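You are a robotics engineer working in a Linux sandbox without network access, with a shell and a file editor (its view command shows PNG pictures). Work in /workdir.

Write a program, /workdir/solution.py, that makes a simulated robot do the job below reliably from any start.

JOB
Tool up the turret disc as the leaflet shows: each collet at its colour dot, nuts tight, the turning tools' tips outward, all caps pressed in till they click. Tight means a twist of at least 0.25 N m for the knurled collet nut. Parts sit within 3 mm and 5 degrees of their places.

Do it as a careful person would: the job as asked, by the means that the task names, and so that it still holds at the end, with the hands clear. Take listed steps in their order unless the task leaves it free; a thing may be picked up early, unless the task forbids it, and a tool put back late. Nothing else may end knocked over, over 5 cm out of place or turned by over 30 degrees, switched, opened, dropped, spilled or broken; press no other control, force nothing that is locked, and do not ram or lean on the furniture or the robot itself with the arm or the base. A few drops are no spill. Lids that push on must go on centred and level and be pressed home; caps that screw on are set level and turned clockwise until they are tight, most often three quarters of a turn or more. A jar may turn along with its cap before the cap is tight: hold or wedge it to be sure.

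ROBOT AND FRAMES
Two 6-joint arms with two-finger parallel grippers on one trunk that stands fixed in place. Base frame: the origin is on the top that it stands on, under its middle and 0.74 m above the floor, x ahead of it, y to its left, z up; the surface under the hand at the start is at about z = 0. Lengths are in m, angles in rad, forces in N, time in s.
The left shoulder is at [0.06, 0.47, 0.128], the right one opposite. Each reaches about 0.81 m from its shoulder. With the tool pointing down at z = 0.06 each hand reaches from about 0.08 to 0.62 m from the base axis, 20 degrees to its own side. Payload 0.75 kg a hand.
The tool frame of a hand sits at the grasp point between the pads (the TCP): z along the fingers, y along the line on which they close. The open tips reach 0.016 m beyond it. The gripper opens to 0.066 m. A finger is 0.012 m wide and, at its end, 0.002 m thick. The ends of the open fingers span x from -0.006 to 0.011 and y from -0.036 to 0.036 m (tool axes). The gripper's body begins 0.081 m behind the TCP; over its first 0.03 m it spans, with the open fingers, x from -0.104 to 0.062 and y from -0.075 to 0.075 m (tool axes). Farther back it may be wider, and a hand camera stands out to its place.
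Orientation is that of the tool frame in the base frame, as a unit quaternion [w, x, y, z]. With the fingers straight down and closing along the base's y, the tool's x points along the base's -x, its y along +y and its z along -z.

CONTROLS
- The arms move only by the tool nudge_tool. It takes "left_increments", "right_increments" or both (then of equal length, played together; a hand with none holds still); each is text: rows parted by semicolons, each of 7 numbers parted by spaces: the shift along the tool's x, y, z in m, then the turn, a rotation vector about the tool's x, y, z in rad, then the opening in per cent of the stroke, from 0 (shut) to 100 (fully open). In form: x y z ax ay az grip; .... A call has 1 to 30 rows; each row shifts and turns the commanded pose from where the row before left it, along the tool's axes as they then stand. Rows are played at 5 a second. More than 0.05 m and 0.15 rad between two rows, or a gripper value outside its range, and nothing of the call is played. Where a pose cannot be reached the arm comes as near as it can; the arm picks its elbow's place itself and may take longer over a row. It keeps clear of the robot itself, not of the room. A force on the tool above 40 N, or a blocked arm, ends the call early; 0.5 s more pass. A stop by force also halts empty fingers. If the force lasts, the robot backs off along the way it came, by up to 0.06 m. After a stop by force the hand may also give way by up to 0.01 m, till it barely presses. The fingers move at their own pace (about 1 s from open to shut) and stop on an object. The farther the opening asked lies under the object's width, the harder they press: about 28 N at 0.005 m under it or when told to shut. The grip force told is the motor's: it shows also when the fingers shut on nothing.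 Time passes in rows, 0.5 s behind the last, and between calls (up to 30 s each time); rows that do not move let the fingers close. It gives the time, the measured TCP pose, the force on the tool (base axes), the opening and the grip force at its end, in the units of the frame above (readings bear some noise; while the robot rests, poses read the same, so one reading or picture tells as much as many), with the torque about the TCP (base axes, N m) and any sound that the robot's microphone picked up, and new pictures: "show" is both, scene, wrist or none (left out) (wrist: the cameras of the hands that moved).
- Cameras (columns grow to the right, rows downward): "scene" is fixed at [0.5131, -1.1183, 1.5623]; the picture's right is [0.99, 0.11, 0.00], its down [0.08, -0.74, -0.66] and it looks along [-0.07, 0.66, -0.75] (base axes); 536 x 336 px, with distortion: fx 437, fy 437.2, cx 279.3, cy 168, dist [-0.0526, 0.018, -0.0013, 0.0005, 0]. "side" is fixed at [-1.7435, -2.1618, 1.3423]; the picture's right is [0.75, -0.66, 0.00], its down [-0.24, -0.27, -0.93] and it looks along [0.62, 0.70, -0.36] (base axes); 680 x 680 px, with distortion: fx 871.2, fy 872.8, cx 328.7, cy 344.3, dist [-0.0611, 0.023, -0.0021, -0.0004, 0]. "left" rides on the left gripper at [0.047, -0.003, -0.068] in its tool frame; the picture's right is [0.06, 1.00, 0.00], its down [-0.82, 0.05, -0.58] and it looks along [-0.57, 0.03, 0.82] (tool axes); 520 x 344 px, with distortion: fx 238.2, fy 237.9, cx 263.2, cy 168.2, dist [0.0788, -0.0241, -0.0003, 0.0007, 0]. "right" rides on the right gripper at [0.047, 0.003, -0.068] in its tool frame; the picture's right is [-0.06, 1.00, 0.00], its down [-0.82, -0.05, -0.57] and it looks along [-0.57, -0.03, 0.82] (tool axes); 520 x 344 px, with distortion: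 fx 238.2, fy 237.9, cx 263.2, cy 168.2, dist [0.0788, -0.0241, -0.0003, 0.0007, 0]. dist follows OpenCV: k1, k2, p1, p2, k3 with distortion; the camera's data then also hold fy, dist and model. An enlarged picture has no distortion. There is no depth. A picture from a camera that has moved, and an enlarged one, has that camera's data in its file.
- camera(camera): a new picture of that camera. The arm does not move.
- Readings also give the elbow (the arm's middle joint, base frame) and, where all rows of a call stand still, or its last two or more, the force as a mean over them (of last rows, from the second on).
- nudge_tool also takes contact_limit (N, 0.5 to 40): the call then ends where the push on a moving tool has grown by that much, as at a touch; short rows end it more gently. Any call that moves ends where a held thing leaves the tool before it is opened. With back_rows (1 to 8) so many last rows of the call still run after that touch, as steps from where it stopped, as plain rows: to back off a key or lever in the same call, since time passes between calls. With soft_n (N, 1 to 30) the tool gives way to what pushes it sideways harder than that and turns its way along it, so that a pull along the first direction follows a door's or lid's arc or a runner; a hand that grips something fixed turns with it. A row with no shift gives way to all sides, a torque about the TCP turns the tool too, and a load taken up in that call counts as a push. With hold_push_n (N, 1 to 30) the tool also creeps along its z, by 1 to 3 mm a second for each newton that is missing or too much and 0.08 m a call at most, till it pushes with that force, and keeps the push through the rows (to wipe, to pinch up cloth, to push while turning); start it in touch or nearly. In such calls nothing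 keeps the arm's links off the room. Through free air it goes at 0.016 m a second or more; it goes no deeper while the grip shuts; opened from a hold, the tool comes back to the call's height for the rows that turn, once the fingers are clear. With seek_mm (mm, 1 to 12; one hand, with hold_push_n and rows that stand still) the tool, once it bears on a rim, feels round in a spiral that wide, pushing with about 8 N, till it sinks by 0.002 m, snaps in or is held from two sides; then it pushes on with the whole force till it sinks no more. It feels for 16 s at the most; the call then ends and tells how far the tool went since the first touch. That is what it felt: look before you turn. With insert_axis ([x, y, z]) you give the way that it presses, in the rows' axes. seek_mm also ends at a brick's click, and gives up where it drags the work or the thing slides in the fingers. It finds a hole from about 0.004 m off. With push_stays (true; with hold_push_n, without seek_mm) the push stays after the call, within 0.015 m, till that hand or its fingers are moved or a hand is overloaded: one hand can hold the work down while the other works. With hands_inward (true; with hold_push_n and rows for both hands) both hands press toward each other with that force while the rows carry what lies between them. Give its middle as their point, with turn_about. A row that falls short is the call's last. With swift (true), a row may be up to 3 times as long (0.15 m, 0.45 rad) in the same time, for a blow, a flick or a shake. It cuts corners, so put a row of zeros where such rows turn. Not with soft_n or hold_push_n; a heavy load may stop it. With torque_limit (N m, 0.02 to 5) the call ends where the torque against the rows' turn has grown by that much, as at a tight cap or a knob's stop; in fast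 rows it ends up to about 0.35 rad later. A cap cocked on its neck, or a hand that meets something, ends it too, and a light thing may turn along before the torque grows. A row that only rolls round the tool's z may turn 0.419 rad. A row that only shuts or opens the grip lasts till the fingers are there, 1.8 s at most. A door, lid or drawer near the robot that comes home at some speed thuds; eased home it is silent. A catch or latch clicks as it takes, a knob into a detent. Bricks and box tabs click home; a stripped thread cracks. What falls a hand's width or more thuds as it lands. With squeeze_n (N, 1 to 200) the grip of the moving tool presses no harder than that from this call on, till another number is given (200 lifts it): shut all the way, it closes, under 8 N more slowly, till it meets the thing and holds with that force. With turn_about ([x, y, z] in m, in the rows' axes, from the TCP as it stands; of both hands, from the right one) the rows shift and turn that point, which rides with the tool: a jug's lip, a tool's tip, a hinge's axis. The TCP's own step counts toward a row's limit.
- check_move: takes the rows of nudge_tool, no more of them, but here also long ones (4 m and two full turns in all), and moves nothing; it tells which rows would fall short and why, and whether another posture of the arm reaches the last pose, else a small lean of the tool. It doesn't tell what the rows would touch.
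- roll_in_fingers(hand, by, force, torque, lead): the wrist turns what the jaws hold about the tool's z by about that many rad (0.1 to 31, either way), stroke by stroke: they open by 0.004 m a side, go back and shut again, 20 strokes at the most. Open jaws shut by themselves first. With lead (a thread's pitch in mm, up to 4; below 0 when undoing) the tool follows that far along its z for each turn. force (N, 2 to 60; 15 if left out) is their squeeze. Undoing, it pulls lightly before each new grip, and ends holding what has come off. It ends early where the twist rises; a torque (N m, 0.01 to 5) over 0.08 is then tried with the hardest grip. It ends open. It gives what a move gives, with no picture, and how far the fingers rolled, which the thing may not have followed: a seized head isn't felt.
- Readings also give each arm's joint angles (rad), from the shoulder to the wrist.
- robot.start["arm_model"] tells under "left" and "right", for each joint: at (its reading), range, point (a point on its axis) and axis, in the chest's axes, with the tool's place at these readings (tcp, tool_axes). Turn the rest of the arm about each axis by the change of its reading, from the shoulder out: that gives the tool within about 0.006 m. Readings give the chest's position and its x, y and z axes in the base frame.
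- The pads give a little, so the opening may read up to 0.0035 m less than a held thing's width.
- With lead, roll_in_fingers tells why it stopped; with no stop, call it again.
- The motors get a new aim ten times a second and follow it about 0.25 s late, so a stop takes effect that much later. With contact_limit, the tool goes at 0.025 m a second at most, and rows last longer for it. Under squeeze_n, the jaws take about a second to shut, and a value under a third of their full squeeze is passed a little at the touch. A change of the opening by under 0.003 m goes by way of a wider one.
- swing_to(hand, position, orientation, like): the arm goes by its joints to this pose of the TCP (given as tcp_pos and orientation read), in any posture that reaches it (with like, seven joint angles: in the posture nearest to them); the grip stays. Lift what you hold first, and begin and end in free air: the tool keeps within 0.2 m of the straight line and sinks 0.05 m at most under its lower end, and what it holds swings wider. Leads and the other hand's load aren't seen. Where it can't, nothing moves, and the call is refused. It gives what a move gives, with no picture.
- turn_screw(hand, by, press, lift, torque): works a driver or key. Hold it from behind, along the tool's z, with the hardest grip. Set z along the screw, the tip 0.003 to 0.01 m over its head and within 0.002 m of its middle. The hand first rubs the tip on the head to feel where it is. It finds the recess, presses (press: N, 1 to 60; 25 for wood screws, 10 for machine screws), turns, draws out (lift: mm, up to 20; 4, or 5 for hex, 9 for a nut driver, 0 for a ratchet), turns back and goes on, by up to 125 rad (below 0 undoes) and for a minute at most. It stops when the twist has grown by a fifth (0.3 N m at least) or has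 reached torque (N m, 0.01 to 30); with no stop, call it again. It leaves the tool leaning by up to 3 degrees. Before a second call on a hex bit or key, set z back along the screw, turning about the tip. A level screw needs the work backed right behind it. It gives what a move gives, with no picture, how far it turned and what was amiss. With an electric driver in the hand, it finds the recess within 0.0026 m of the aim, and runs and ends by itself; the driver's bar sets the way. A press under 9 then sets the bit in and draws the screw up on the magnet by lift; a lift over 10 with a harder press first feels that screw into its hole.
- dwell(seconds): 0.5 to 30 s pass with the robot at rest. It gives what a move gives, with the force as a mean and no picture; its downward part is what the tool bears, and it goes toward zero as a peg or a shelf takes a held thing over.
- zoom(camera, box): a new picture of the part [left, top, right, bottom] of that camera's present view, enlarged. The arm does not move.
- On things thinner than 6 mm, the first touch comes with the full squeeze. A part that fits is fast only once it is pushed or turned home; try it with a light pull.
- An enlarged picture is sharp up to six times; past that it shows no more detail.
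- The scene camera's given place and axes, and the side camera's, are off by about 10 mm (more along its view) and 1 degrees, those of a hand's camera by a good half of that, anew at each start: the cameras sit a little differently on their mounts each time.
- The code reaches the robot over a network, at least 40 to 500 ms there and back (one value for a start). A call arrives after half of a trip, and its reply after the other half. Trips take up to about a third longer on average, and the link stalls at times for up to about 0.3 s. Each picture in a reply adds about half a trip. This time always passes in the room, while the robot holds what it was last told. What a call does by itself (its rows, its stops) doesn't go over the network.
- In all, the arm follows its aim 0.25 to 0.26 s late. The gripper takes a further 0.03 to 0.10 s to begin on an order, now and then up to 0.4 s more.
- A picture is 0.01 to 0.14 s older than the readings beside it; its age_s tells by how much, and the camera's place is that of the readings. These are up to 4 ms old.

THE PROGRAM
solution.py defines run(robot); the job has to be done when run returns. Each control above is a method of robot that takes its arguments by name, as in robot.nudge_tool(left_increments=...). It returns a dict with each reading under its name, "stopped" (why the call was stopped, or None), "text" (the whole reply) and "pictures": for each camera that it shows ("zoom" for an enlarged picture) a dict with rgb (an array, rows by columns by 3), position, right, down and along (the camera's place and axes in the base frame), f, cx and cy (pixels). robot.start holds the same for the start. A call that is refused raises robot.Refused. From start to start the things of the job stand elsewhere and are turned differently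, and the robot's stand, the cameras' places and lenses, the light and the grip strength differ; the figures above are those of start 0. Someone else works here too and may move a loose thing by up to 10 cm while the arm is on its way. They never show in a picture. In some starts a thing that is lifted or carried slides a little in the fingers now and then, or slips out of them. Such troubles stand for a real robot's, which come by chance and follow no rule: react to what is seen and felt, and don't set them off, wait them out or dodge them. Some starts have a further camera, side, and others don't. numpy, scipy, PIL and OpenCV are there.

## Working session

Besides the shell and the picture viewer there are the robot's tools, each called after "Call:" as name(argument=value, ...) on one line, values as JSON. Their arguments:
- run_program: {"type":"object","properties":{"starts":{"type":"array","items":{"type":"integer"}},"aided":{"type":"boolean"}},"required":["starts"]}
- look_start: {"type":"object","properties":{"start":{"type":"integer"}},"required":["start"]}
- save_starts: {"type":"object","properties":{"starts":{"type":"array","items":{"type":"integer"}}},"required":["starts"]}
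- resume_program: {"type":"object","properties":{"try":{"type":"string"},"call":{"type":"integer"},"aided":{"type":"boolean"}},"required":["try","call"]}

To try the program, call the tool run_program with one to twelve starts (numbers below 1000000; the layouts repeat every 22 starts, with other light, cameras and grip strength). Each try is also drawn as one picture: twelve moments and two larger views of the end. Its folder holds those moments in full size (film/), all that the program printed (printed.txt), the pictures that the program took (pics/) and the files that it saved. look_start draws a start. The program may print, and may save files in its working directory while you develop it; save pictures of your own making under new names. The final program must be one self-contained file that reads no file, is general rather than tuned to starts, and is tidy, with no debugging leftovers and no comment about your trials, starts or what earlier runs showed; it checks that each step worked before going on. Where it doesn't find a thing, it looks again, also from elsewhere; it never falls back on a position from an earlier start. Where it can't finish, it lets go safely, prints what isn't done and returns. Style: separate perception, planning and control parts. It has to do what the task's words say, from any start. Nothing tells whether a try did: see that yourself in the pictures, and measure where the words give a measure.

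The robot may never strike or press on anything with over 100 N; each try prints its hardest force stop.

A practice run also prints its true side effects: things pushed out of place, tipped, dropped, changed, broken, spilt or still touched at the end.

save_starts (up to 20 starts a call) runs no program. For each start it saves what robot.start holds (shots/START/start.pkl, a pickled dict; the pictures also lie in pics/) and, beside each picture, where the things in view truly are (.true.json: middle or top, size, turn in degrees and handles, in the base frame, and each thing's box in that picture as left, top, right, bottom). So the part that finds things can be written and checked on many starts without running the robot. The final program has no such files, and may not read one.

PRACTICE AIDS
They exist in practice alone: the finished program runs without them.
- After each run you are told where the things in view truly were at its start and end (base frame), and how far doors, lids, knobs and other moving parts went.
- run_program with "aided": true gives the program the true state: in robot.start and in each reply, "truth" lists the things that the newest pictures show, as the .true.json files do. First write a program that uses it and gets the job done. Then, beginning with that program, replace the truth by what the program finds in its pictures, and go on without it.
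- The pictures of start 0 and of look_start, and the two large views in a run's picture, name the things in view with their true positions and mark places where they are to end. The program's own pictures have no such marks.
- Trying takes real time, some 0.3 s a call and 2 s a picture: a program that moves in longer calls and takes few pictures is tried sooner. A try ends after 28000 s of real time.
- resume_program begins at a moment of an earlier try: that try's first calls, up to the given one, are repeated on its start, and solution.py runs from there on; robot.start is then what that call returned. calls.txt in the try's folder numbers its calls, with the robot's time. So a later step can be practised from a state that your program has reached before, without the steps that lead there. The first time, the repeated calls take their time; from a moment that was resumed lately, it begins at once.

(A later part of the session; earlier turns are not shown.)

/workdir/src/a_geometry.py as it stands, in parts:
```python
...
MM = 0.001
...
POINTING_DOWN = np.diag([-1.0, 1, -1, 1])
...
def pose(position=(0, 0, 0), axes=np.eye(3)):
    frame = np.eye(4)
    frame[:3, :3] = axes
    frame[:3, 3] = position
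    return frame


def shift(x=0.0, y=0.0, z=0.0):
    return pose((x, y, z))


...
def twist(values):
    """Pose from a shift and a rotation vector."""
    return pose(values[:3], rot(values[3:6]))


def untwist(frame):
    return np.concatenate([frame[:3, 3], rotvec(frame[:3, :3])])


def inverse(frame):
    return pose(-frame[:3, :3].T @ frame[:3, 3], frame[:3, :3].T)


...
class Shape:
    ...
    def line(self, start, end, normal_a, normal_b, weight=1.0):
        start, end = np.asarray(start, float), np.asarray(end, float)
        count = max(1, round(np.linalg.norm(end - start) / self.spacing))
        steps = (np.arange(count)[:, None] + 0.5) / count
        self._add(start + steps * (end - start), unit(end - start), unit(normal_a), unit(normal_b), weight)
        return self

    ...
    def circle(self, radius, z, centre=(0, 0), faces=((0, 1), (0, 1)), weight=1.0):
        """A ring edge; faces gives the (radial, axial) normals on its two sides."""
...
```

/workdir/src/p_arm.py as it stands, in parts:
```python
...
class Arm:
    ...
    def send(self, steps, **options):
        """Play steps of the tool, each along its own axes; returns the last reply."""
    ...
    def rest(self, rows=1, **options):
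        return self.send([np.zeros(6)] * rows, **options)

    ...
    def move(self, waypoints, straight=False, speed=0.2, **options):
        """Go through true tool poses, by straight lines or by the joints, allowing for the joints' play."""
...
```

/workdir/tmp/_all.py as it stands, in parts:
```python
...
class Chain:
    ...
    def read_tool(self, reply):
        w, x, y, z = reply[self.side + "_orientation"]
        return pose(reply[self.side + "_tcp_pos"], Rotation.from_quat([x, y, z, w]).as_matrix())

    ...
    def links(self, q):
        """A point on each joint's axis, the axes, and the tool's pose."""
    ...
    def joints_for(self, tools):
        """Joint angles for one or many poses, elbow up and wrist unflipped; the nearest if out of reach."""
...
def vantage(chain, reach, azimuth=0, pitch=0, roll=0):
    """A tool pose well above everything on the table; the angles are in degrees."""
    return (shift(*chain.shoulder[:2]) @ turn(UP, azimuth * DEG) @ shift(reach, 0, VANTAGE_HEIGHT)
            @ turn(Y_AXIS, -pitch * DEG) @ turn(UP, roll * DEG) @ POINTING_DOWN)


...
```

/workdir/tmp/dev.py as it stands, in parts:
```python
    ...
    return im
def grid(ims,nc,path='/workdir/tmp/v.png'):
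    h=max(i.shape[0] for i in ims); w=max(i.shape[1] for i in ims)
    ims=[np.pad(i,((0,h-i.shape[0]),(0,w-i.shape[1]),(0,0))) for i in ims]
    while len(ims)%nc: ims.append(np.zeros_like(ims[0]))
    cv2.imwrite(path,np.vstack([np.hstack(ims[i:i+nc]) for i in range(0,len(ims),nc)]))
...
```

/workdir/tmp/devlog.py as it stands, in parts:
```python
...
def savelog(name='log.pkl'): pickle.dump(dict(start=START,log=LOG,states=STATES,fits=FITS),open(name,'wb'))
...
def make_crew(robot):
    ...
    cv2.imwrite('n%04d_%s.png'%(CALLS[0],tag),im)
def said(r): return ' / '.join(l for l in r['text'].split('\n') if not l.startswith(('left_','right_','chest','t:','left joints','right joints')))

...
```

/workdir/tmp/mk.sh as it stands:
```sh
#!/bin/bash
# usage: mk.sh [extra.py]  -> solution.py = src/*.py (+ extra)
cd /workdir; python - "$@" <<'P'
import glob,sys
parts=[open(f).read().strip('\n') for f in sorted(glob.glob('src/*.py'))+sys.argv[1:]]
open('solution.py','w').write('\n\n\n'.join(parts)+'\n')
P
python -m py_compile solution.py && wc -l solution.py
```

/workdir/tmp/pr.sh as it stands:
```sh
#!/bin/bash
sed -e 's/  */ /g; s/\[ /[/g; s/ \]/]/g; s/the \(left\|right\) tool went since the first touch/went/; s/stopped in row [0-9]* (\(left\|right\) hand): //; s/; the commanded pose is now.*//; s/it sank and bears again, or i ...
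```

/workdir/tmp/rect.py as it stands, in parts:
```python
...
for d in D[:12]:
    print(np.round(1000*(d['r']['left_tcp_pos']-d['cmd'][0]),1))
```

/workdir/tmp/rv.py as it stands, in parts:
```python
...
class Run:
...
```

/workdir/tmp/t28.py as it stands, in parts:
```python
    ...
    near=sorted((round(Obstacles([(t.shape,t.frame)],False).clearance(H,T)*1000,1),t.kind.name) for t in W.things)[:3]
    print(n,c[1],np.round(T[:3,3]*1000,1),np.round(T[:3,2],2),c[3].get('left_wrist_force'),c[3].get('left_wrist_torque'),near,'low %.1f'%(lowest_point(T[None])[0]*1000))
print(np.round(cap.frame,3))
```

```bash
cd /workdir; for r in 134 135 136; do echo == $r; W=210 tmp/pr.sh 023_start$r | grep -v "seat disc\|seat collet\| pre 0.[5-9]\|no way on\|^ File\|^ [ ~^]*$" | grep -B3 -A3 "False\|^the \|40\b.*N\|above\|left the" | head -70; done
```

```text
== 134
[149] grabbed gap 30.3 [-0.8 0.5 -0.7 0.2 0.5 -0.]
[153] insert the blue cap at station 3 l p0 h15 w32 c0.1 o48
[155] held 0.66/84 [0.1 -0.3 0.8] [0. 0. 0.]
[165] lower False -1.8,-0.6,11 -0.4,-0.4,10 -0.9,-1.6,11 -0.5,-1.1,11 1.2,0.2,16(2) 0.5,0.3,15 -1.7,0.1,15(4)
[167] held 0.70/78 [-0.4 -0.2 -0.5] [0. 0. 0.]
[180] lower True -1.2,-0.3,13(1) -0.2,-0.7,15 0.4,-0.2,14(1) 0.5,-0.0,6 0.9,0.4,1 0.9,0.6,1 0.6,0.2,1 0.5,-0.0,1(1) 0.6,0.1,1(1)
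[181] snap 
--
[401] grabbed gap 45.9 [1. -0.1 1.4 0.1 -0.1 0.1]
[404] insert the turning holder at station 5 l p0 h36 w46 c0.0 o62
[406] held 0.52/159 [-1. -0. 1.2] [0.1 -0.6 -0.1]
[421] lower False -0.9,0.6,34 0.3,0.3,30 1.1,-1.9,37 0.2,-1.1,32 -0.8,0.4,33 1.5,-1.5,33(2) 1.1,0.3,28 1.5,-0.3,23 1.0,0.3,17 1.0,-0.2,15(3) 0.7,0.0,12(2) 0.8,0.1,9(3)
[426] held 0.49/159 [-0.8 0.1 -0.3] [0.2 -1.3 -0.]
[445] lower True 0.4,0.9,36(3) -1.0,-0.4,35 -1.0,-0.4,35 -1.1,-0.3,35 -0.9,1.1,36 2.8,-1.7,33(2) 1.3,0.5,27 1.0,0.7,22 1.2,0.6,15 1.1,0.5,12 0.9,0.5,8(4) 0.4,0.4,3 0.8,0.4,0(2)
[450] done 0.51/193 h1.2 [0.4 -0.3] tilt 0.2
== 135
[197] grabbed gap 50.6 [0.1 0.3 1.5 0. 0.1 -0.4]
[201] insert the orange cap in the middle l p0 h11 w52 c0.3 o66
[204] held 0.65/143 [-2.5 -0.2 -0.5] [-0.1 0.3 -0.]
[212] lower False -1.9,-3.4,10 -0.8,-2.1,11 0.5,-0.5,14 0.6,1.2,14(3) -1.4,1.1,12(1) -0.2,0.8,7(2)
[216] held 0.66/134 [0.4 -0.3 0.] [0. -0. -0.]
[229] lower True 1.4,0.0,13(1) 0.6,-0.3,10 0.3,1.8,5 -0.0,1.4,5 -0.0,-0.1,3 0.3,0.2,1 0.6,0.5,1(2) 0.6,0.5,1(2)
[230] snap 
[235] pick blue cap [215.9 439.7 12.5] up 1.0 l p-19 h16 w32 c0.1 o48
the blue cap at station 3: something keeps the left hand from the blue cap
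[273] pick blue cap [215.8 440.2 12.8] up 1.0 l p-19 h16 w32 c0.1 o48
the blue cap at station 3: something keeps the left hand from the blue cap
[305] pick blue cap [74.2 299.9 12.9] up 1.0 l p-19 h16 w32 c0.1 o48
the blue cap at station 3: something keeps the left hand from the blue cap
[336] pick blue cap [74.3 299.9 13.] up 1.0 l p-19 h16 w32 c0.1 o48
the blue cap at station 3: something keeps the left hand from the blue cap
[366] pick blue cap [74.2 299.9 12.2] up 1.0 l p25 h16 w32 c0.1 o48
[378] grabbed gap 30.4 [0.5 -0.2 -0. -0.1 0.3 0.2]
[381] insert the blue cap at station 3 l p25 h16 w32 c0.8 o48
[384] held 0.40/90 [-2.1 0.3 0.7] [0. -14.7 0.]
[393] lower False 2.6,0.2,8 0.7,0.4,13 0.7,0.5,15 0.3,0.5,16 -0.1,-0.0,17(2) -0.6,-0.1,16(3)
[395] held 0.41/90 [0.3 0.3 -0.6] [0. -0.3 0.]
[407] lower False 0.2,-0.6,15(2) 0.4,0.1,12 -0.4,-1.6,11 -0.1,-0.9,8 -0.2,-0.9,8(3) -0.2,-1.1,8(3)
[411] held 0.40/90 [-0. 0.5 0.4] [0.1 -0.1 0.1]
[423] lower False 1.6,0.2,15 1.8,0.5,10(2) 0.5,-1.0,8(3) 1.5,-0.9,7(3) 1.4,-1.0,7(3) 1.3,-0.9,7(3)
[427] held 0.41/89 [-0.2 0.3 0.2] [0. -0.1 0.]
[440] lower False -3.7,-0.7,16 -0.9,1.1,12 -1.8,0.6,15 -1.9,0.6,10 -2.1,-0.0,9(3) -2.1,-0.8,8(3)
[444] held 0.40/89 [0.6 0.5 -0.4] [0. 0.1 0.]
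[457] lower False -0.8,-1.1,16(3) 0.9,1.5,11 1.5,3.0,11 -2.4,2.6,15 -1.1,1.5,14 0.8,1.5,10 2.0,0.1,9(1) 0.6,-0.7,8(2)
[462] held 0.40/90 [-0.4 0.2 0.3] [0. -0.2 0.1]
[471] lower False -0.4,-1.2,17 -0.0,-2.3,14(2) 0.4,-0.8,8 -0.0,-1.1,8(3)
[475] held 0.38/90 [1. 0.7 -0.2] [0.1 0.3 0.1]
[493] lower True 2.1,-0.4,14 2.9,-1.4,15 2.9,-1.4,15(1) 3.7,-0.6,13 4.2,0.3,12 1.2,0.2,13 3.1,-0.1,11 3.3,0.1,9 2.2,-0.6,5 2.3,-0.7,4 2.0,-0.7,4(4) 1.6,-0.9,3(4)
[495] snap 
--
[584] grabbed gap 45.9 [0.9 0.7 -0.3 -0.2 0.6 0.3]
[588] insert the collet holder at station 4 l p-24 h40 w46 c1.0 o62
[591] held 0.47/213 [-0.3 -0.8 -0.2] [-0. 0.3 -0.3]
[603] lower False -0.1,0.6,32 -1.4,0.6,34 0.4,0.3,35(3) 2.2,0.2,25 0.7,0.5,18 0.5,0.3,12 0.6,0.3,12 0.6,0.3,12(5) 0.5,0.3,12(4)
[610] held 0.38/212 [-0.4 -0.6 4.9] [-0.3 4. 0.7]
[613] the force on the tool passed its limit a
[616] the force on the tool passed its limit a
[622] lower False 0.1,0.1,12 -2.1,-0.1,14 -2.2,-0.2,14 -4.5,-0.1,16 -4.7,-0.1,16 -4.5,-0.2,16 -3.0,-0.2,17 -1.2,-0.3,13 -0.7,-0.3,12(5) -0.7,-0.5,11(5)
[626] held 0.52/219 [-1. -0.5 3.2] [-0.1 0.2 0.5]
[626] insert the collet holder at station 4 l p-28 h46 w46 c1.2 o62
[628] held 0.51/218 [0.4 -0.7 0.5] [-0.1 0.1 0.4]
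[636] lower False 1.6,-0.6,37(2) 0.4,-0.2,35(1) -1.8,0.0,34(1) 0.4,1.0,37(7)
[638] held 0.52/217 [-0.3 -0.6 -0.1] [-0.2 -0.1 0.3]
[652] lower False -1.3,1.7,35 0.2,1.8,38(2) 0.7,0.8,35 -0.8,-0.0,34 0.4,-1.1,33 0.8,-0.2,26 0.7,-0.0,20 0.8,-0.1,15 0.5,-0.1,15(3) 0.3,-0.0,14(4)
[657] held 0.31/220 [0. -0.2 3.9] [-0.5 1.2 0.3]
[675] lower True 1.9,-0.5,36(3) 2.0,-0.5,33 3.1,-0.1,32 3.2,0.1,31 2.0,0.3,25 1.2,-0.0,19 2.2,0.1,16(2) 3.3,0.1,15(2) 1.2,0.1,5 1.4,-0.1,1 3.1,0.1,0(2) 3.1,0.1,0(5)
[680] done 0.61/200 h1.7 [0.8 -0.7] tilt 0.7
--
[693] grabbed gap 45.8 [1. -0.4 0.5 0.1 0.6 -0.3]
[697] insert the collet holder at station 2 l p15 h37 w46 c0.5 o62
[699] held 0.59/131 [-0.6 0.3 -0.3] [-0. -0. -0.]
[711] lower False 1.0,1.4,31 -0.4,0.7,30 -0.5,0.7,37 -1.2,-0.6,38 -1.0,-1.0,36 -0.1,-0.1,34 -0.6,0.2,30 -0.3,0.0,28 -0.4,-0.1,28(3) -0.3,-0.0,28(3)
[714] held 0.58/133 [-0. 0.3 -0.4] [-0.1 -0.1 0.2]
[727] lower True -0.3,-0.3,36(2) 0.2,0.2,27 0.1,0.1,27(4) -0.3,0.4,22 -0.3,-0.2,18 -0.1,-0.0,13 -0.1,-0.0,7 -0.2,-0.1,3(2) -0.3,-0.2,1(2)
[732] done 0.90/179 h0.8 [0.2 0.] tilt 0.1
--
[775] grabbed gap 45.8 [0.3 0.6 0.6 -0.1 0.1 -0.1]
[779] insert the turning holder at station 5 l p25 h40 w46 c0.9 o62
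[783] held 0.71/82 [-0.7 0.4 0.2] [0. -0.3 0.4]
[791] lower False 1.1,-0.8,31 0.3,-0.6,28 0.5,0.0,34 -0.8,0.7,31 -0.7,0.7,30 -0.8,0.0,30(5)
[794] held 0.53/82 [-0.3 0.4 -0.8] [-0. -0.2 0.5]
[813] lower True 0.3,-0.5,37 -0.8,-0.8,36 -0.7,-0.6,36 0.3,0.8,36 0.3,0.9,36 0.3,0.8,36 -0.7,2.4,36 -0.9,1.0,35(2) 2.0,-0.6,29 1.7,-0.6,24 1.5,-0.4,18(3) 1.3,-0.5,11 0.9,-0.2,6 0.8,-0.4,1 0.2,0.0,1(2) -0.1,-0.0
[819] done 0.67/192 h1.4 [0.7 -0.2] tilt 0.4
[819] pick turning holder [608.4 331.7 37.6] up 1.0 l p-14 h52 w32 c0.0 o48
the turning holder at station 1: the fingers shut to 0 mm on the turning holder
[855] pick turning holder [572.9 276.5 36.8] up -1.0 l p160 h44 w46 c0.2 o62
== 136
[138] snap 
[139] the force on the tool passed its limit a
[143] pick blue cap [203. 504.6 12.5] up 1.0 l p-4 h14 w32 c0.0 o48
the blue cap at station 3: something keeps the left hand from the blue cap
[172] pick blue cap [190. 306.7 11.3] up 1.0 l p-4 h14 w32 c0.0 o48
[184] grabbed gap 30.2 [0.2 0.8 -0.8 -0.2 0.6 -0.3]
[187] insert the blue cap at station 3 l p-4 h15 w32 c0.1 o48
[189] held 0.65/77 [0.2 0. -0.2] [0.3 0.2 -0.]
[200] lower False -0.6,1.5,14 -0.5,0.3,6 -0.7,-0.6,14 -0.3,-2.0,13 -2.1,-0.6,13 0.3,0.1,16(2) -0.0,-0.4,14(2)
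[202] held 0.65/77 [-0.3 0. -0.9] [0.3 0. -0.]
[210] lower True -0.2,0.1,13 0.5,0.4,10 0.6,0.3,6 0.2,0.5,6(1) 0.2,0.3,4(4) 0.2,0.2,1(1)
[211] snap 
--
[260] grabbed gap 30.2 [-0.7 0.1 0.2 0.4 0.3 0.1]
[263] insert the blue cap at station 8 l p0 h14 w32 c0.1 o48
[265] held 0.63/88 [1.2 0.3 1.4] [-0.1 0. -0.]
[276] lower False -1.1,0.0,13 -0.5,-1.2,12 -2.2,0.1,12 -0.1,0.4,13 1.7,0.0,10 1.7,0.0,10 1.7,-0.0,10(3) 1.7,-0.0,10(3)
[279] held 0.63/83 [-0.4 0.4 -1.] [0. -0.5 0.]
[289] lower False 0.1,-0.7,15 -0.5,-0.4,14 0.6,0.2,12 1.0,0.1,10(1) 0.9,0.1,10(2) 0.7,-0.1,10(2)
[292] held 0.63/87 [-0. 0.2 0.1] [-0.1 -0.1 -0.]
[301] lower False 2.7,0.2,16 1.2,0.4,14 2.1,0.7,11 2.2,0.3,11(2) 2.0,0.2,10(2)
[304] held 0.63/85 [-0.2 0.2 0.1] [-0. -0. -0.]
[316] lower True -0.8,-0.2,15 -2.2,0.2,14 -3.6,0.5,14 -2.4,0.1,16 -1.1,0.0,15 -1.7,0.5,11 -0.6,-0.4,8 -0.5,-0.3,5 -0.1,-0.3,1(1)
[317] snap 
--
[336] grabbed gap 45.8 [-0.4 -0.1 -0.7 0.1 0.5 0.4]
[341] insert the collet holder at station 4 l p-9 h40 w46 c0.1 o62
[343] held 0.54/210 [0.2 0. 1.2] [0.4 0.4 -0.6]
[356] lower False 0.1,1.9,34 0.2,0.4,29 -1.8,0.9,32 -1.5,-0.5,31 0.8,0.2,28(2) 1.0,0.3,25 1.0,0.0,24 0.9,0.4,23(4) 1.0,0.1,19(5)
[359] held 0.49/189 [-0. -0. -0.9] [0.4 -3.5 -0.2]
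[371] lower False -1.4,1.1,35(1) 0.9,-0.2,35(2) -1.0,-0.0,32 -0.8,0.1,32 0.5,0.2,30(1) 0.8,0.1,30 0.6,0.1,30 0.7,0.1,30(3)
[373] held 0.52/190 [-0.4 0.1 -0.6] [0.4 0.1 -0.3]
[388] lower True 0.7,1.4,37(1) 2.8,-0.9,38 0.8,0.1,30 1.7,0.3,37 0.9,0.0,30(1) 0.7,0.1,19 1.4,-0.1,14 1.0,-0.2,6 1.4,-0.2,4 1.4,-0.4,4(2) 1.5,-0.1,3(3) 1.7,-0.3,1(5)
[393] done 0.55/242 h0.4 [0.1 -1.] tilt 0.4
```

```bash
cd /workdir && cat > tmp/t30.py <<'P'
exec(open('/workdir/tmp/rv.py').read())
def track(name):
    R=Run(name); out=[]; cmd={s:c.read_tool(R.D['start']) for s,c in R.chains.items()}; prev=R.D['start']
    for n,ctl,a,r,_ in R.D['log']:
        if ctl!='nudge_tool': continue
        for s,c in R.chains.items():
            if s+'_increments' not in a: continue
            rows=np.array([x.split() for x in a[s+'_increments'].split(';')],float); c0=cmd[s]; path=[]
            for x in rows: cmd[s]=cmd[s]@twist(x); path.append(c.joints_for(cmd[s]))
            reset='commanded pose is now' in r['text'] or bool(r['stopped']) or 'hold_push_n' in a
            out.append(dict(n=n,side=s,q0=c.joints_for(c.read_tool(prev)),q=c.joints_for(c.read_tool(r)),c0=c.joints_for(c0),c=path[-1],path=np.array(path),reset=reset,rows=len(rows),gap=r[s+'_finger_gap'],grip=rows[-1,6],F=np.array(r[s+'_wrist_force']),t=r['t'],dt=r['t']-prev['t'],chain=c))
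            if reset: cmd[s]=c.read_tool(r)
        prev=r
    return R,out
if __name__=='__main__':
    R,o=track(sys.argv[1]); a,b=map(int,sys.argv[2:4])
    np.set_printoptions(precision=1,suppress=True,formatter=dict(float=lambda x:'%5.1f'%x))
    for e in o:
        if a<=e['n']<=b: print(e['n'],e['side'][0],'%2d'%e['rows'],'dc',np.clip((e['c']-e['c0'])*1e3,-99,99)[:5],'dq',np.clip((e['q']-e['q0'])*1e3,-99,99)[:5],'lead',((e['c']-e['q'])*1e3)[:5],'R'*e['reset'])
P
python tmp/t30.py 023_start134 153 181; python tmp/t30.py 023_start134 407 421; python tmp/t30.py 023_start135 235 246; grep -m3 -A12 "fall\|short" runs/023_start134/printed.txt | head -5
```

```text
153 l  1 dc [ -2.9 -19.4 -18.0   2.0  38.7] dq [  0.4 -23.9 -17.2   1.5  41.0] lead [ 14.2 -45.2 -25.6  -2.9  42.2] 
154 l 28 dc [-99.0  99.0 -99.0  18.1  99.0] dq [-99.0  99.0 -99.0  13.3  99.0] lead [ -4.1 -26.6  -6.2   1.9  15.7] 
156 l  1 dc [  3.2 -11.8  14.8 -11.0 -27.9] dq [  0.5  -0.6  23.4  -8.1 -33.0] lead [ -1.4 -37.8 -14.9  -1.0  20.8] 
158 l  1 dc [ -0.0 -14.3  23.3  -4.3 -21.7] dq [ -0.0  -0.6   5.3  -4.0 -10.8] lead [ -1.4 -51.5   3.2  -1.4   9.9] 
159 l  1 dc [ -0.1   0.1 -33.2   0.0  25.1] dq [ -0.8  -1.7   0.0  -0.0   5.7] lead [ -0.7 -49.7 -30.0  -1.3  29.3] 
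160 l  1 dc [  0.9 -12.0  18.0  -0.3 -19.2] dq [ -0.0   0.2  -1.7   0.0  -0.5] lead [  0.2 -61.9 -10.3  -1.7  10.6] 
161 l  1 dc [  0.9 -12.0   7.8  -0.4 -11.1] dq [  1.0 -13.9   0.1  -3.6 -12.1] lead [  0.1 -60.0  -2.6   1.5  11.6] 
162 l  1 dc [  1.2  -8.7  26.0  -0.0 -18.4] dq [ -0.3  -5.3  18.0  -0.1 -12.7] lead [  1.6 -63.3   5.3   1.6   5.9] 
163 l  1 dc [  0.3  24.3 -14.8   3.3  11.1] dq [  2.1  -2.7   6.8  -2.1  -6.1] lead [ -0.2 -36.4 -16.3   6.9  23.1] 
164 l  1 dc [ -3.2  11.7  -9.2   5.2  10.1] dq [  0.2  -1.0   0.4   6.0   6.7] lead [ -3.6 -23.6 -25.8   6.2  26.5] 
165 l  1 dc [  0.4  -2.5 -10.1   0.1  12.6] dq [ -0.6   3.4 -20.8   0.1  21.4] lead [ -2.6 -29.6 -15.1   6.1  17.8] 
166 l  1 dc [ -1.5  10.0 -28.0   0.4  22.7] dq [  0.2   1.4 -12.6   0.0  11.2] lead [ -4.3 -21.0 -30.5   6.5  29.3] 
168 l  1 dc [ -1.1   7.9  -2.5   0.1  -6.3] dq [ -0.3   8.4  -5.3   0.0  -1.1] lead [ -5.0 -21.5 -27.8   6.6  24.1] 
170 l  1 dc [ -1.5 -20.6  43.9   0.1 -25.5] dq [  0.2   2.0  23.9  -0.3 -15.9] lead [ -6.7 -44.2  -7.8   7.0  14.5] 
171 l  1 dc [ -1.3  17.1 -28.1  -0.1  18.2] dq [ -3.0  -2.0  -4.5   2.2   4.5] lead [ -5.0 -25.0 -31.3   4.8  28.3] 
172 l  1 dc [  2.2   2.9  -5.2  -0.1   2.3] dq [  0.5   2.7 -13.1  -1.9   8.3] lead [ -3.2 -24.8 -23.4   6.6  22.2] 
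173 l  1 dc [  1.0 -14.2  17.0   0.1 -11.1] dq [ -0.0   0.5  -0.5   0.0  -2.0] lead [ -2.2 -39.5  -5.9   6.7  13.2] 
174 l  1 dc [  1.1  -4.5  15.6  -0.0 -11.1] dq [  0.3   0.3  10.1  -0.2  -6.4] lead [ -1.4 -44.3  -0.5   6.9   8.4] 
175 l  1 dc [  1.1  -4.4  23.0  -3.1 -25.8] dq [  0.1  -1.2  29.6  -0.1 -36.4] lead [ -0.4 -47.5  -7.1   3.9  19.0] 
176 l  1 dc [  1.1  17.0  10.7  -0.3 -17.4] dq [  0.1   0.4  16.0  -0.1 -22.4] lead [  0.6 -30.9 -12.4   3.7  24.0] 
177 l  1 dc [  0.9   4.1  -0.3  -0.2   3.0] dq [ -0.7   0.7  -1.6   2.0   1.1] lead [  2.2 -27.5 -11.0   1.5  25.9] 
178 l  1 dc [  1.6   3.2   7.8  -2.2   1.8] dq [  0.0  -0.4   1.0  -0.1   1.4] lead [  3.9 -23.9  -4.2  -0.6  26.3] 
179 l  1 dc [  1.6   3.7   0.5  -2.1   0.5] dq [  1.6   1.1  -1.8  -4.0   2.6] lead [  3.8 -21.2  -1.9   1.3  24.1] 
180 l  1 dc [ -0.0   2.7   2.3   3.0  -5.1] dq [  0.0   0.6  -0.8   0.0   0.2] lead [  3.7 -19.2   1.1   4.3  18.9] 
181 l 12 dc [  0.0   0.0   0.0   0.0   0.0] dq [ -2.2  -8.0  23.5   2.1 -29.6] lead [  6.0 -11.2 -22.4   2.1  48.5] R
407 l  1 dc [  0.4 -20.8  17.0  13.5 -12.9] dq [ -0.3   0.2   2.7  12.1   1.0] lead [  3.5 -48.7  -0.7  -1.9  11.5] 
409 l  1 dc [ -3.5 -18.8  26.4   1.5 -28.5] dq [  0.2 -10.9  32.3   1.8 -37.3] lead [ -0.3 -56.7  -6.6  -2.2  20.3] 
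410 l  1 dc [ -0.9  -1.8 -25.7  -0.0  18.2] dq [ -2.3  -1.8 -26.0   0.6  30.6] lead [  1.1 -56.7  -6.3  -2.8   8.0] 
411 l  1 dc [  1.9  17.8   5.8  -0.0  -8.0] dq [ -0.5  -0.2   7.1  -0.0 -17.0] lead [  3.5 -38.7  -7.6  -2.7  17.0] 
412 l  1 dc [  1.6 -18.3  21.5  -0.1 -16.1] dq [  0.0  -0.6  15.7   0.3 -12.3] lead [  5.1 -56.3  -1.8  -3.2  13.3] 
413 l  1 dc [  1.5  -4.3 -15.5  -0.1  12.3] dq [  0.6  -1.0   1.4   0.8   5.3] lead [  5.9 -59.5 -18.7  -4.1  20.2] 
414 l  1 dc [  1.3  -2.0  27.9  -3.1 -26.2] dq [  0.8   0.8  -1.5  -1.7 -10.5] lead [  6.4 -62.4  10.8  -5.4   4.4] 
415 l  1 dc [  0.5  -2.5  15.3  -0.2  -7.9] dq [  2.8  -2.6  20.3  -1.3 -16.3] lead [  4.1 -62.2   5.7  -4.4  12.8] 
416 l  1 dc [ -3.5  18.2  13.1   1.8 -19.3] dq [ -0.1   2.0  13.6  -0.5 -18.6] lead [  0.7 -46.1   5.2  -2.1  12.1] 
417 l  1 dc [ -2.3   3.9  12.3   1.6 -14.7] dq [ -1.0  -0.5  19.3   2.7 -19.1] lead [ -0.5 -41.6  -1.8  -3.2  16.5] 
418 l  1 dc [ -1.3   7.5  11.9  -2.7 -10.4] dq [ -0.4   0.2   6.8  -0.6  -9.5] lead [ -1.4 -34.3   3.4  -5.3  15.7] 
419 l  1 dc [ -0.8   8.5   0.6  -0.4   0.2] dq [  0.3   4.8   1.6  -0.8  -2.1] lead [ -2.6 -30.7   2.4  -4.9  18.0] 
420 l  1 dc [ -1.2   5.8  11.9   1.9 -14.7] dq [ -0.3   0.7  10.6   1.1 -12.9] lead [ -3.4 -25.5   3.7  -4.1  16.2] 
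421 l  1 dc [  0.9  -5.2 -17.0   0.2  22.2] dq [  0.1  -0.4   0.3  -1.2   1.6] lead [ -2.7 -30.4 -13.6  -2.7  36.8] 
235 l  3 dc [  0.8 -25.0 -99.0  -4.8  99.0] dq [  1.1   7.0 -99.0  -1.5  99.0] lead [ -2.3 -43.7 -22.3  -5.4  22.5] 
236 l 26 dc [ 99.0 -99.0  99.0  99.0 -99.0] dq [ 99.0 -99.0  99.0  99.0 -99.0] lead [  3.4 -33.8 -18.1  -8.1  30.4] 
238 l  3 dc [ 99.0  99.0  99.0   9.7 -99.0] dq [ 19.1   4.1   9.8  -1.7 -18.9] lead [161.1 119.6  81.2   3.3 -254.5] 
239 l  5 dc [ 99.0  99.0  56.5  82.6 -99.0] dq [ 50.2  41.7  23.7  -1.4 -77.9] lead [228.3 324.1 113.9  87.3 -504.7] 
240 l  4 dc [ 65.8  99.0  16.5  99.0 -99.0] dq [  9.6   7.2   5.9   1.6 -13.6] lead [284.5 539.5 124.6 316.6 -731.6] 
241 l  3 dc [ 49.7  99.0  -8.5  99.0 -99.0] dq [ -0.7  -0.1   0.7   0.2  -0.4] lead [334.8 758.6 115.4 1085.7 -881.6] 
242 l  1 dc [ 13.6  53.4 -11.0  99.0  -5.6] dq [ 24.6  26.2  11.3  11.0 -58.7] lead [323.8 785.8  93.0 1413.7 -828.4] 
243 l  1 dc [ 12.5  53.4  -8.1  99.0   9.2] dq [ 11.7   7.4   6.2  -1.5 -17.7] lead [324.6 831.8  78.8 1656.8 -801.6] 
244 l  1 dc [  8.4  49.4  -9.1  99.0  17.0] dq [ 12.6   7.1   3.5   0.9 -11.7] lead [320.3 874.1  66.2 1824.9 -772.9] 
245 l  1 dc [-12.6 -76.8   8.4 -99.0 -21.4] dq [-30.0 -32.5 -11.7  -1.2  66.5] lead [337.8 829.7  86.2 1447.0 -860.8] 
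246 l  1 dc [  0.0   0.0   0.0   0.0   0.0] dq [ -0.7  -1.4  -1.0  -0.3   2.4] lead [338.4 831.1  87.2 1447.3 -863.2] 
```

```bash
cd /workdir && cat > tmp/x.py <<'P'
exec(open('/workdir/tmp/rv.py').read())
def said(r): return ' / '.join(l for l in r['text'].split('\n') if not l.startswith(('left_','right_','chest','t:','left joints','right joints')))
R=Run('023_start135')
for n in range(236,245): c=R.log[n]; print(n,c[1],said(c[3])[:330],np.array(c[3].get('left_tcp_pos',0))*1000,c[3].get('left_wrist_force'))
from collections import Counter
C=Counter()
for nm in('023_start134','023_start135','023_start136'):
    for c in Run(nm).D['log']:
        import re
        if c[1]=='nudge_tool': C[re.sub(r'[-\d.]+','#',said(c[3]))[:260]]+=1
for k,v in C.most_common(12): print(v,k)
P
python tmp/x.py
```

```text
236 nudge_tool  [184.2 430.   92.1] [-0.3, 1.6, 3.3]
237 zoom 3.98 times; it has an f, cx and cy of its own 0 None
238 nudge_tool left hand out of reach, approached as far as the arm can: row 1 (row 1: the arm would meet the robot's body; short by 0.011 m and 0.0 rad) [185.2 431.2  88.9] [-2.2, -0.5, 4.6]
239 nudge_tool left hand out of reach, approached as far as the arm can: row 3 (row 3: the arm would meet the robot's body; short by 0.013 m and 0.0 rad) [191.1 431.6  78.5] [-2.2, -0.7, 3.9]
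240 nudge_tool left hand out of reach, approached as far as the arm can: row 2 (row 2: the arm would meet the robot's body; short by 0.01 m and 0.0 rad) [191.9 432.4  76.2] [-1.6, 0.1, 3.6]
241 nudge_tool left hand out of reach, approached as far as the arm can: row 1 (row 1: the arm would meet the robot's body; short by 0.007 m and 0.0 rad) [191.8 432.4  76. ] [-1.9, 0.4, 4.4]
242 nudge_tool  [198.3 431.7  71.5] [-1.0, -0.9, 3.9]
243 nudge_tool left hand out of reach, approached as far as the arm can: row 1 (row 1: the arm would meet the robot's body; short by 0.005 m and 0.0 rad) [199.2 432.   69.1] [-1.0, -0.1, 4.3]
244 nudge_tool left hand out of reach, approached as far as the arm can: row 1 (row 1: the arm would meet the robot's body; short by 0.006 m and 0.0 rad) [200.2 433.1  67.5] [-1.2, -0.4, 4.4]
1216 stops so far: #, the hardest at # N
537 
16 left hand out of reach, approached as far as the arm can: row # (row #: the arm would meet the robot's body; short by # m and # rad)
6 stops so far: #, the hardest at # N / stopped in row # (left hand): the force on the tool passed its limit at # N (the readings are from after the stop); the commanded pose is now the measured one
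6 heard: snap / stops so far: #, the hardest at # N
5 heard: snap
3 left hand out of reach, approached as far as the arm can: row # (row #: the arm would meet the robot's body; short by # m and # rad) / stops so far: #, the hardest at # N
1 left hand out of reach, approached as far as the arm can: row # (row #: the arm can't take that pose from this posture; short by # m and # rad) / heard: snap
```

```bash
cd /workdir && cat > tmp/e9.py <<'P'
def run(robot):
    crew,_=make_crew(robot); arm=crew.arms[0]
    T=pose((0.33,0.15,0.2))@POINTING_DOWN
    arm.move([T]); arm.rest()
    def steps(v,n,pad=0):
        for k in range(n): arm.send([np.r_[np.array(v)*MM,0,0,0]]+[np.zeros(6)]*pad)
    steps((0,0,0),4)
    steps((0,0,1),24); steps((0,0,0),3); steps((0,0,-1),24); steps((0,0,0),3)
    steps((0,0,5),6); steps((0,0,0),2); steps((0,0,-5),6); steps((0,0,0),2)
    steps((0,0,5),6,3); steps((0,0,-5),6,3)
    steps((1,0,0),14); steps((-1,0,0),14)
    savelog()
P
tmp/mk.sh tmp/devlog.py tmp/e9.py
```

```text
2720 solution.py
```

Call:
run_program(starts=[134])

```text
start 134: the program ran to its end; ended at 104 s after 116 calls; force stops 0; side effects: none; picture: runs/024_start134/film.png
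truly, at the start (base frame, m): collet holder middle [0.551, 0.37, 0.037], turned -135.0 degrees; red collet middle [0.411, -0.119, 0.038], turned -72.0 degrees; gold spot drill middle [0.467, -0.078, 0.037], turned -72.0 degrees; collet holder middle [0.577, 0.532, 0.037], turned -146.0 degrees; yellow collet middle [0.434, -0.19, 0.038], turned -72.0 degrees; black twist drill middle [0.482, -0.124, 0.042], turned -72.0 degrees; collet holder middle [0.212, 0.186, 0.037], turned -2.0 degrees; green collet middle [0.457, -0.261, 0.038], turned -72.0 degrees; silver reamer middle [0.497, -0.17, 0.041], turned -72.0 degrees; turning holder middle [0.112, 0.249, 0.037], turned -118.0 degrees; black facing tool middle [0.503, -0.218, 0.039], turned -72.0 degrees; turning holder middle [0.247, 0.434, 0.023], turned -122.0 degrees; silver threading tool middle [0.519, -0.264, 0.039], turned -72.0 degrees; knurled collet nut middle [0.283, -0.006, 0.013], turned 79.0 degrees; knurled collet nut middle [0.223, -0.078, 0.013], turned 31.0 degrees; knurled collet nut middle [0.324, -0.26, 0.013], turned -10.0 degrees
truly, at the end (base frame, m): collet holder middle [0.551, 0.37, 0.037], turned -135.0 degrees; red collet middle [0.411, -0.119, 0.038], turned -72.0 degrees; gold spot drill middle [0.467, -0.078, 0.037], turned -72.0 degrees; collet holder middle [0.577, 0.532, 0.037], turned -146.0 degrees; yellow collet middle [0.434, -0.19, 0.038], turned -72.0 degrees; black twist drill middle [0.482, -0.124, 0.042], turned -72.0 degrees; collet holder middle [0.212, 0.186, 0.037], turned -2.0 degrees; green collet middle [0.457, -0.261, 0.038], turned -72.0 degrees; silver reamer middle [0.497, -0.17, 0.041], turned -72.0 degrees; turning holder middle [0.112, 0.249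, 0.037], turned -118.0 degrees; black facing tool middle [0.503, -0.218, 0.039], turned -72.0 degrees; turning holder middle [0.247, 0.434, 0.023], turned -122.0 degrees; silver threading tool middle [0.519, -0.264, 0.039], turned -72.0 degrees; knurled collet nut middle [0.283, -0.006, 0.013], turned 79.0 degrees; knurled collet nut middle [0.223, -0.078, 0.013], turned 31.0 degrees; knurled collet nut middle [0.324, -0.26, 0.013], turned -10.0 degrees
```

```bash
cd /workdir && cat > tmp/x.py <<'P'
__name__='x'; exec(open('/workdir/tmp/t30.py').read())
import matplotlib; matplotlib.use('Agg'); import matplotlib.pyplot as plt
R,o=track('024_start134'); o=o[1:]
Q=np.array([e['q'] for e in o]); C=np.array([e['c'] for e in o]); ch=o[0]['chain']
fig,ax=plt.subplots(6,1,figsize=(13,11),sharex=True)
for a,j in zip(ax,(0,1,2,4)): a.plot((Q[:,j]-Q[0,j])*1e3,'.-'); a.plot((C[:,j]-Q[0,j])*1e3,'-'); a.grid(); a.set_ylabel('j%d'%(j+1))
P=np.array([ch.links(q)[2][:3,3] for q in Q]); PC=np.array([ch.links(q)[2][:3,3] for q in C])
ax[4].plot((P-PC)*1e3,'.-'); ax[4].grid(); ax[5].plot((C-Q)[:,[0,1,2,4]]*1e3,'.-'); ax[5].grid(); plt.tight_layout(); plt.savefig('tmp/v.png',dpi=90)
P
python tmp/x.py
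```

```text
Traceback (most recent call last):
  File "/workdir/tmp/x.py", line 2, in <module>
    import matplotlib; matplotlib.use('Agg'); import matplotlib.pyplot as plt
    ^^^^^^^^^^^^^^^^^
ModuleNotFoundError: No module named 'matplotlib'
```

```bash
cd /workdir && cat >> tmp/dev.py <<'P'
def plot(panels,path='/workdir/tmp/v.png',w=1200,h=170):
    ims=[]
    for name,*series in panels:
        im=np.full((h,w,3),255,np.uint8); S=[np.asarray(s,float) for s in series]; S=[s if s.ndim==2 else np.c_[np.arange(len(s)),s] for s in S]; A=np.vstack(S); lo,hi=np.nanmin(A,0),np.nanmax(A,0)
        f=lambda s:np.c_[50+(s[:,0]-lo[0])/(hi[0]-lo[0]+1e-9)*(w-60),h-8-(s[:,1]-lo[1])/(hi[1]-lo[1]+1e-9)*(h-20)].astype(np.int32)
        for y in np.linspace(lo[1],hi[1],5): v=f(np.array([[lo[0],y]]))[0,1]; cv2.line(im,(50,v),(w,v),(220,)*3); cv2.putText(im,'%.3g'%y,(0,v+4),0,.4,(0,0,0))
        for s,c,o in zip(S,[(0,0,220),(0,150,0),(220,0,0),(0,0,0),(200,0,200),(0,160,200)],series):
            if np.ndim(o)==1: cv2.polylines(im,[f(s)],False,c)
            for p in f(s): cv2.circle(im,tuple(map(int,p)),2 if len(s)<400 else 1,c,-1)
        cv2.putText(im,name+'  x %.3g..%.3g'%(lo[0],hi[0]),(60,12),0,.45,(0,0,0)); ims.append(im)
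    cv2.imwrite(path,np.vstack(ims))
P
cat > tmp/x.py <<'P'
__name__='x'; exec(open('/workdir/tmp/t30.py').read())
R,o=track('024_start134'); o=o[1:]
Q=np.array([e['q'] for e in o]); C=np.array([e['c'] for e in o]); ch=o[0]['chain']
P=np.array([ch.links(q)[2][:3,3] for q in Q]); PC=np.array([ch.links(q)[2][:3,3] for q in C])
plot([('j%d'%(j+1),(Q[:,j]-Q[0,j])*1e3,(C[:,j]-C[0,j])*1e3) for j in(0,1,2,4)]+[('xyz err',*((P-PC)*1e3).T),('lead 1,2,3,5',*((C-Q)[:,[0,1,2,4]]*1e3).T)])
P
python tmp/x.py
```

```text
(no output)
```

View /workdir/tmp/v.png

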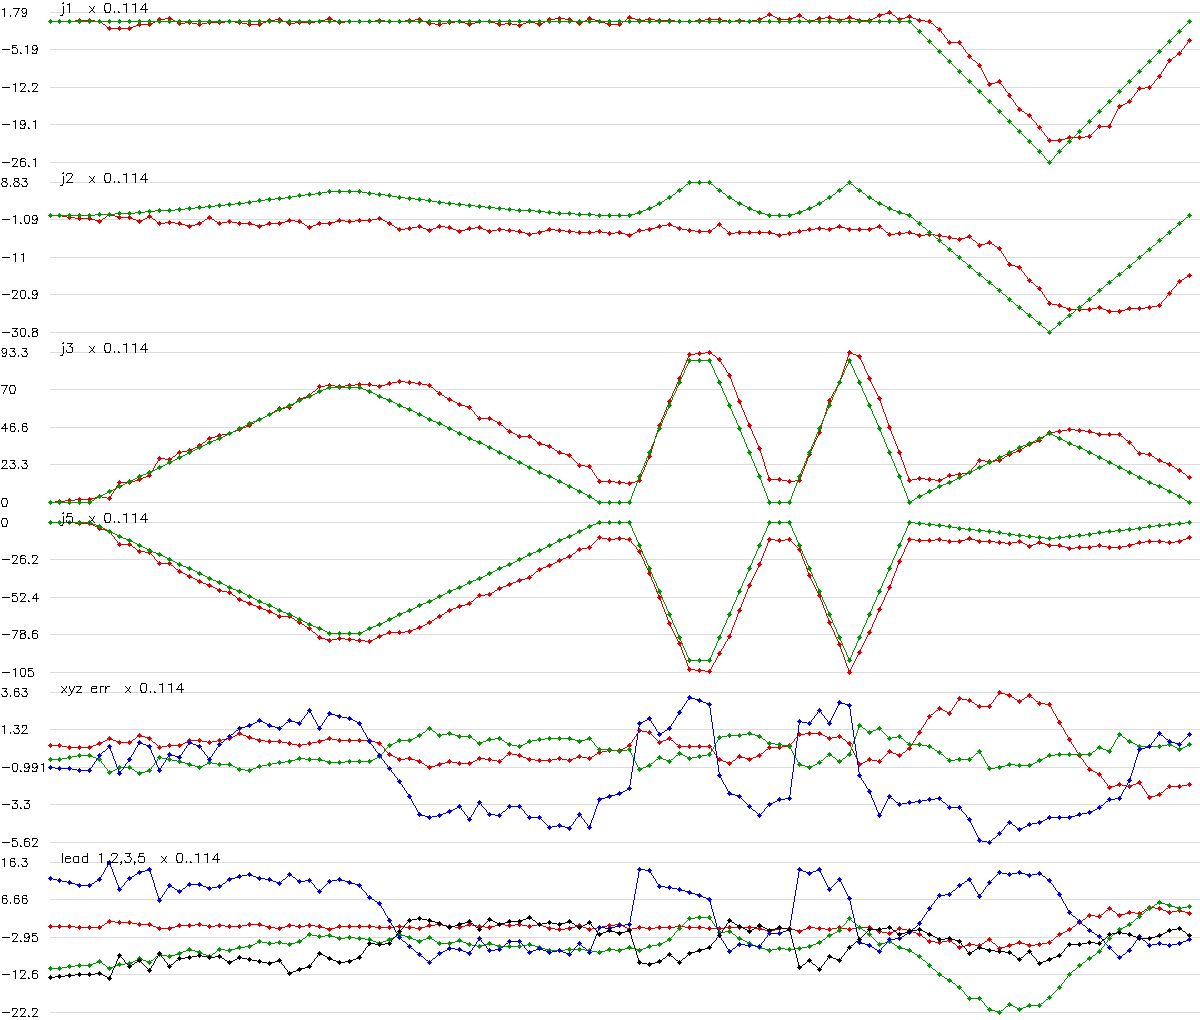

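```bash
cd /workdir && cat > tmp/x.py <<'P'
__name__='x'; exec(open('/workdir/tmp/t30.py').read())
R,o=track('023_start134'); o=[e for e in o if e['side']=='left']
Q=np.array([e['q'] for e in o]); C=np.array([e['c'] for e in o]); ch=o[0]['chain']; N=np.array([e['n'] for e in o])
P=np.array([ch.links(q)[2][:3,3] for q in Q]); PC=np.array([ch.links(q)[2][:3,3] for q in C])
plot([('xyz err',*[np.c_[N,np.clip(x,-25,25)] for x in((P-PC)*1e3).T])]+[('lead %d'%(j+1),np.c_[N,np.clip((C-Q)[:,j]*1e3,-80,80)]) for j in(0,1,2,4)]+[('gap',np.c_[N,[e['gap'] for e in o]],np.c_[N,[e['reset']*.03 for e in o]])],h=150)
for n in range(158,166): 
    c=R.log[n]; print(n,c[2]['left_increments'],c[3]['left_joint angles'],c[3]['left_tcp_pos'],c[3]['t'],c[3]['left_wrist_force'])
P
python tmp/x.py
```

```text
158 -0.000178 -0.001136 -0.000541 -0.007112 -0.011316 -0.002087 0.000000 [0.932, 0.641, 0.0, 1.077, 0.049, 1.415, -0.895] [0.3656, 0.0418, 0.0897] 298.3 [7.6, -11.0, 2.0]
159 -0.002295 0.001826 -0.009826 -0.006037 -0.005201 0.001807 0.000000 [0.932, 0.641, 0.0, 1.075, 0.051, 1.422, -0.895] [0.3646, 0.0424, 0.0906] 299.2 [-0.6, 0.3, -5.5]
160 0.000304 0.000209 -0.000975 -0.010116 -0.008599 0.001934 0.000000 [0.932, 0.641, 0.0, 1.073, 0.051, 1.421, -0.895] [0.3649, 0.042, 0.091] 300.0 [4.1, -6.4, -2.8]
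161 -0.000344 0.000727 -0.004031 -0.011681 -0.009981 0.001266 0.000000 [0.932, 0.625, 0.0, 1.075, 0.054, 1.407, -0.897] [0.3665, 0.0396, 0.0984] 300.9 [9.5, -13.5, 0.5]
162 0.002133 -0.001274 0.003113 -0.001078 -0.000599 -0.000946 0.000000 [0.932, 0.62, 0.0, 1.094, 0.054, 1.395, -0.897] [0.3654, 0.0408, 0.0958] 301.7 [11.2, -13.9, 1.2]
163 0.000745 0.001002 0.008319 0.013825 0.015563 -0.004435 0.000000 [0.93, 0.62, 0.0, 1.098, 0.054, 1.391, -0.897] [0.3658, 0.0415, 0.0952] 302.5 [-1.6, 2.1, -2.1]
164 -0.000162 -0.000544 0.003514 0.006717 0.012008 0.001287 0.000000 [0.93, 0.62, 0.0, 1.094, 0.049, 1.4, -0.897] [0.366, 0.0434, 0.0955] 303.4 [-6.8, 9.5, -1.5]
165 0.000014 0.000029 -0.004331 0.000000 0.000000 0.000000 0.000000 [0.93, 0.621, 0.0, 1.075, 0.049, 1.421, -0.897] [0.3661, 0.0427, 0.0999] 304.2 [-7.5, 11.0, -2.1]
```

View /workdir/tmp/v.png

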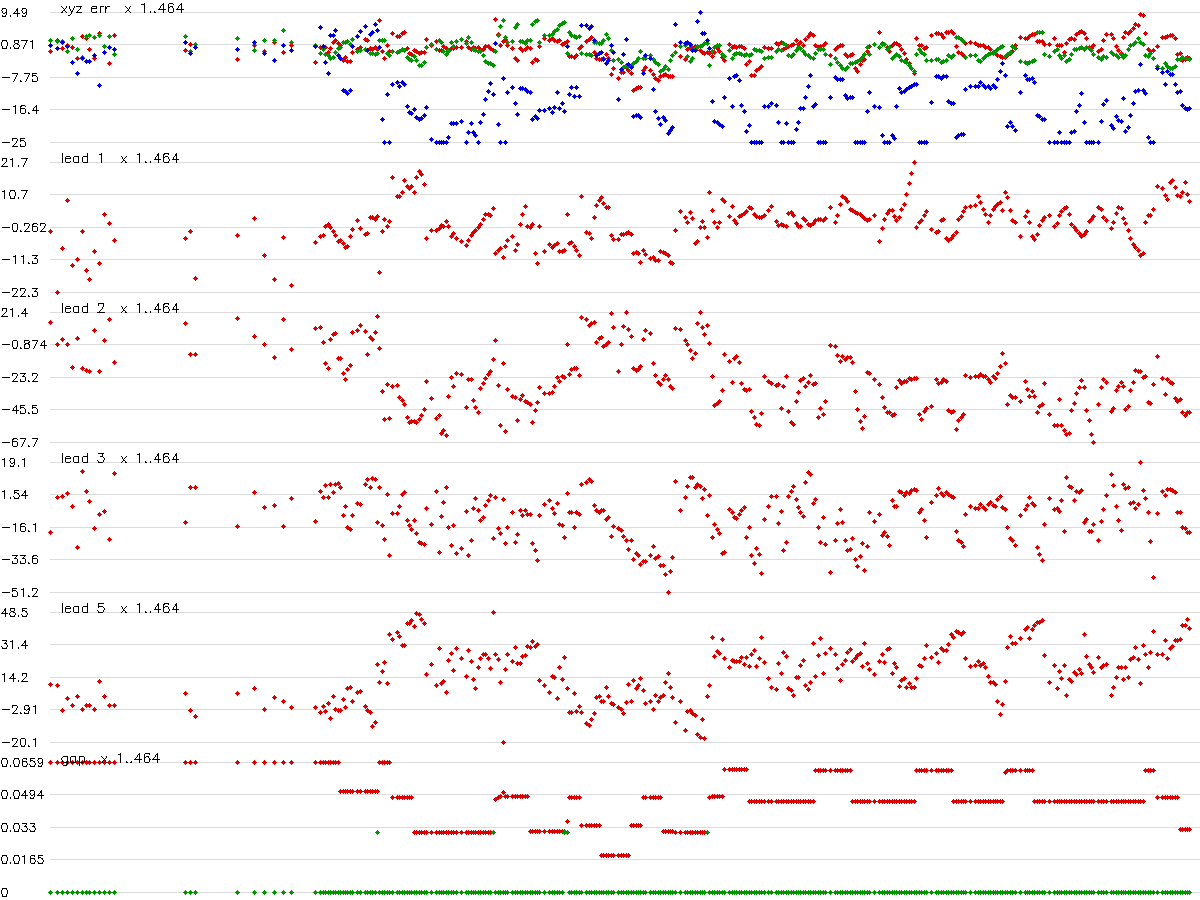

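```bash
cd /workdir && cat > tmp/e9.py <<'P'
def run(robot):
    crew,_=make_crew(robot); arm=crew.arms[0]; ch=arm.chain; rng=np.random.default_rng(1)
    for reach,pitch in((.27,0),(.42,0),(.55,0),(.66,45)):
        T=shift(z=-.13)@vantage(ch,reach,-35,pitch); arm.move([T]); arm.rest(); c0=c=ch.joints_for(arm.reading); way=np.ones(6)
        for k in range(60):
            flip=(rng.random(6)<.3)|(way*(c-c0)>.04); way=np.where(flip,-way,way)
            d=way*(np.where(flip,rng.uniform(1.5,3,6)*Arm.PLAY,0)+rng.uniform(0,.01,6)*(rng.random(6)<.8))
            arm.send([untwist(inverse(ch.links(c)[2])@ch.links(c+d)[2])]+[np.zeros(6)]*(2*(k%20>=10))); c=c+d
    savelog()
P
tmp/mk.sh tmp/devlog.py tmp/e9.py
```

```text
2717 solution.py
```

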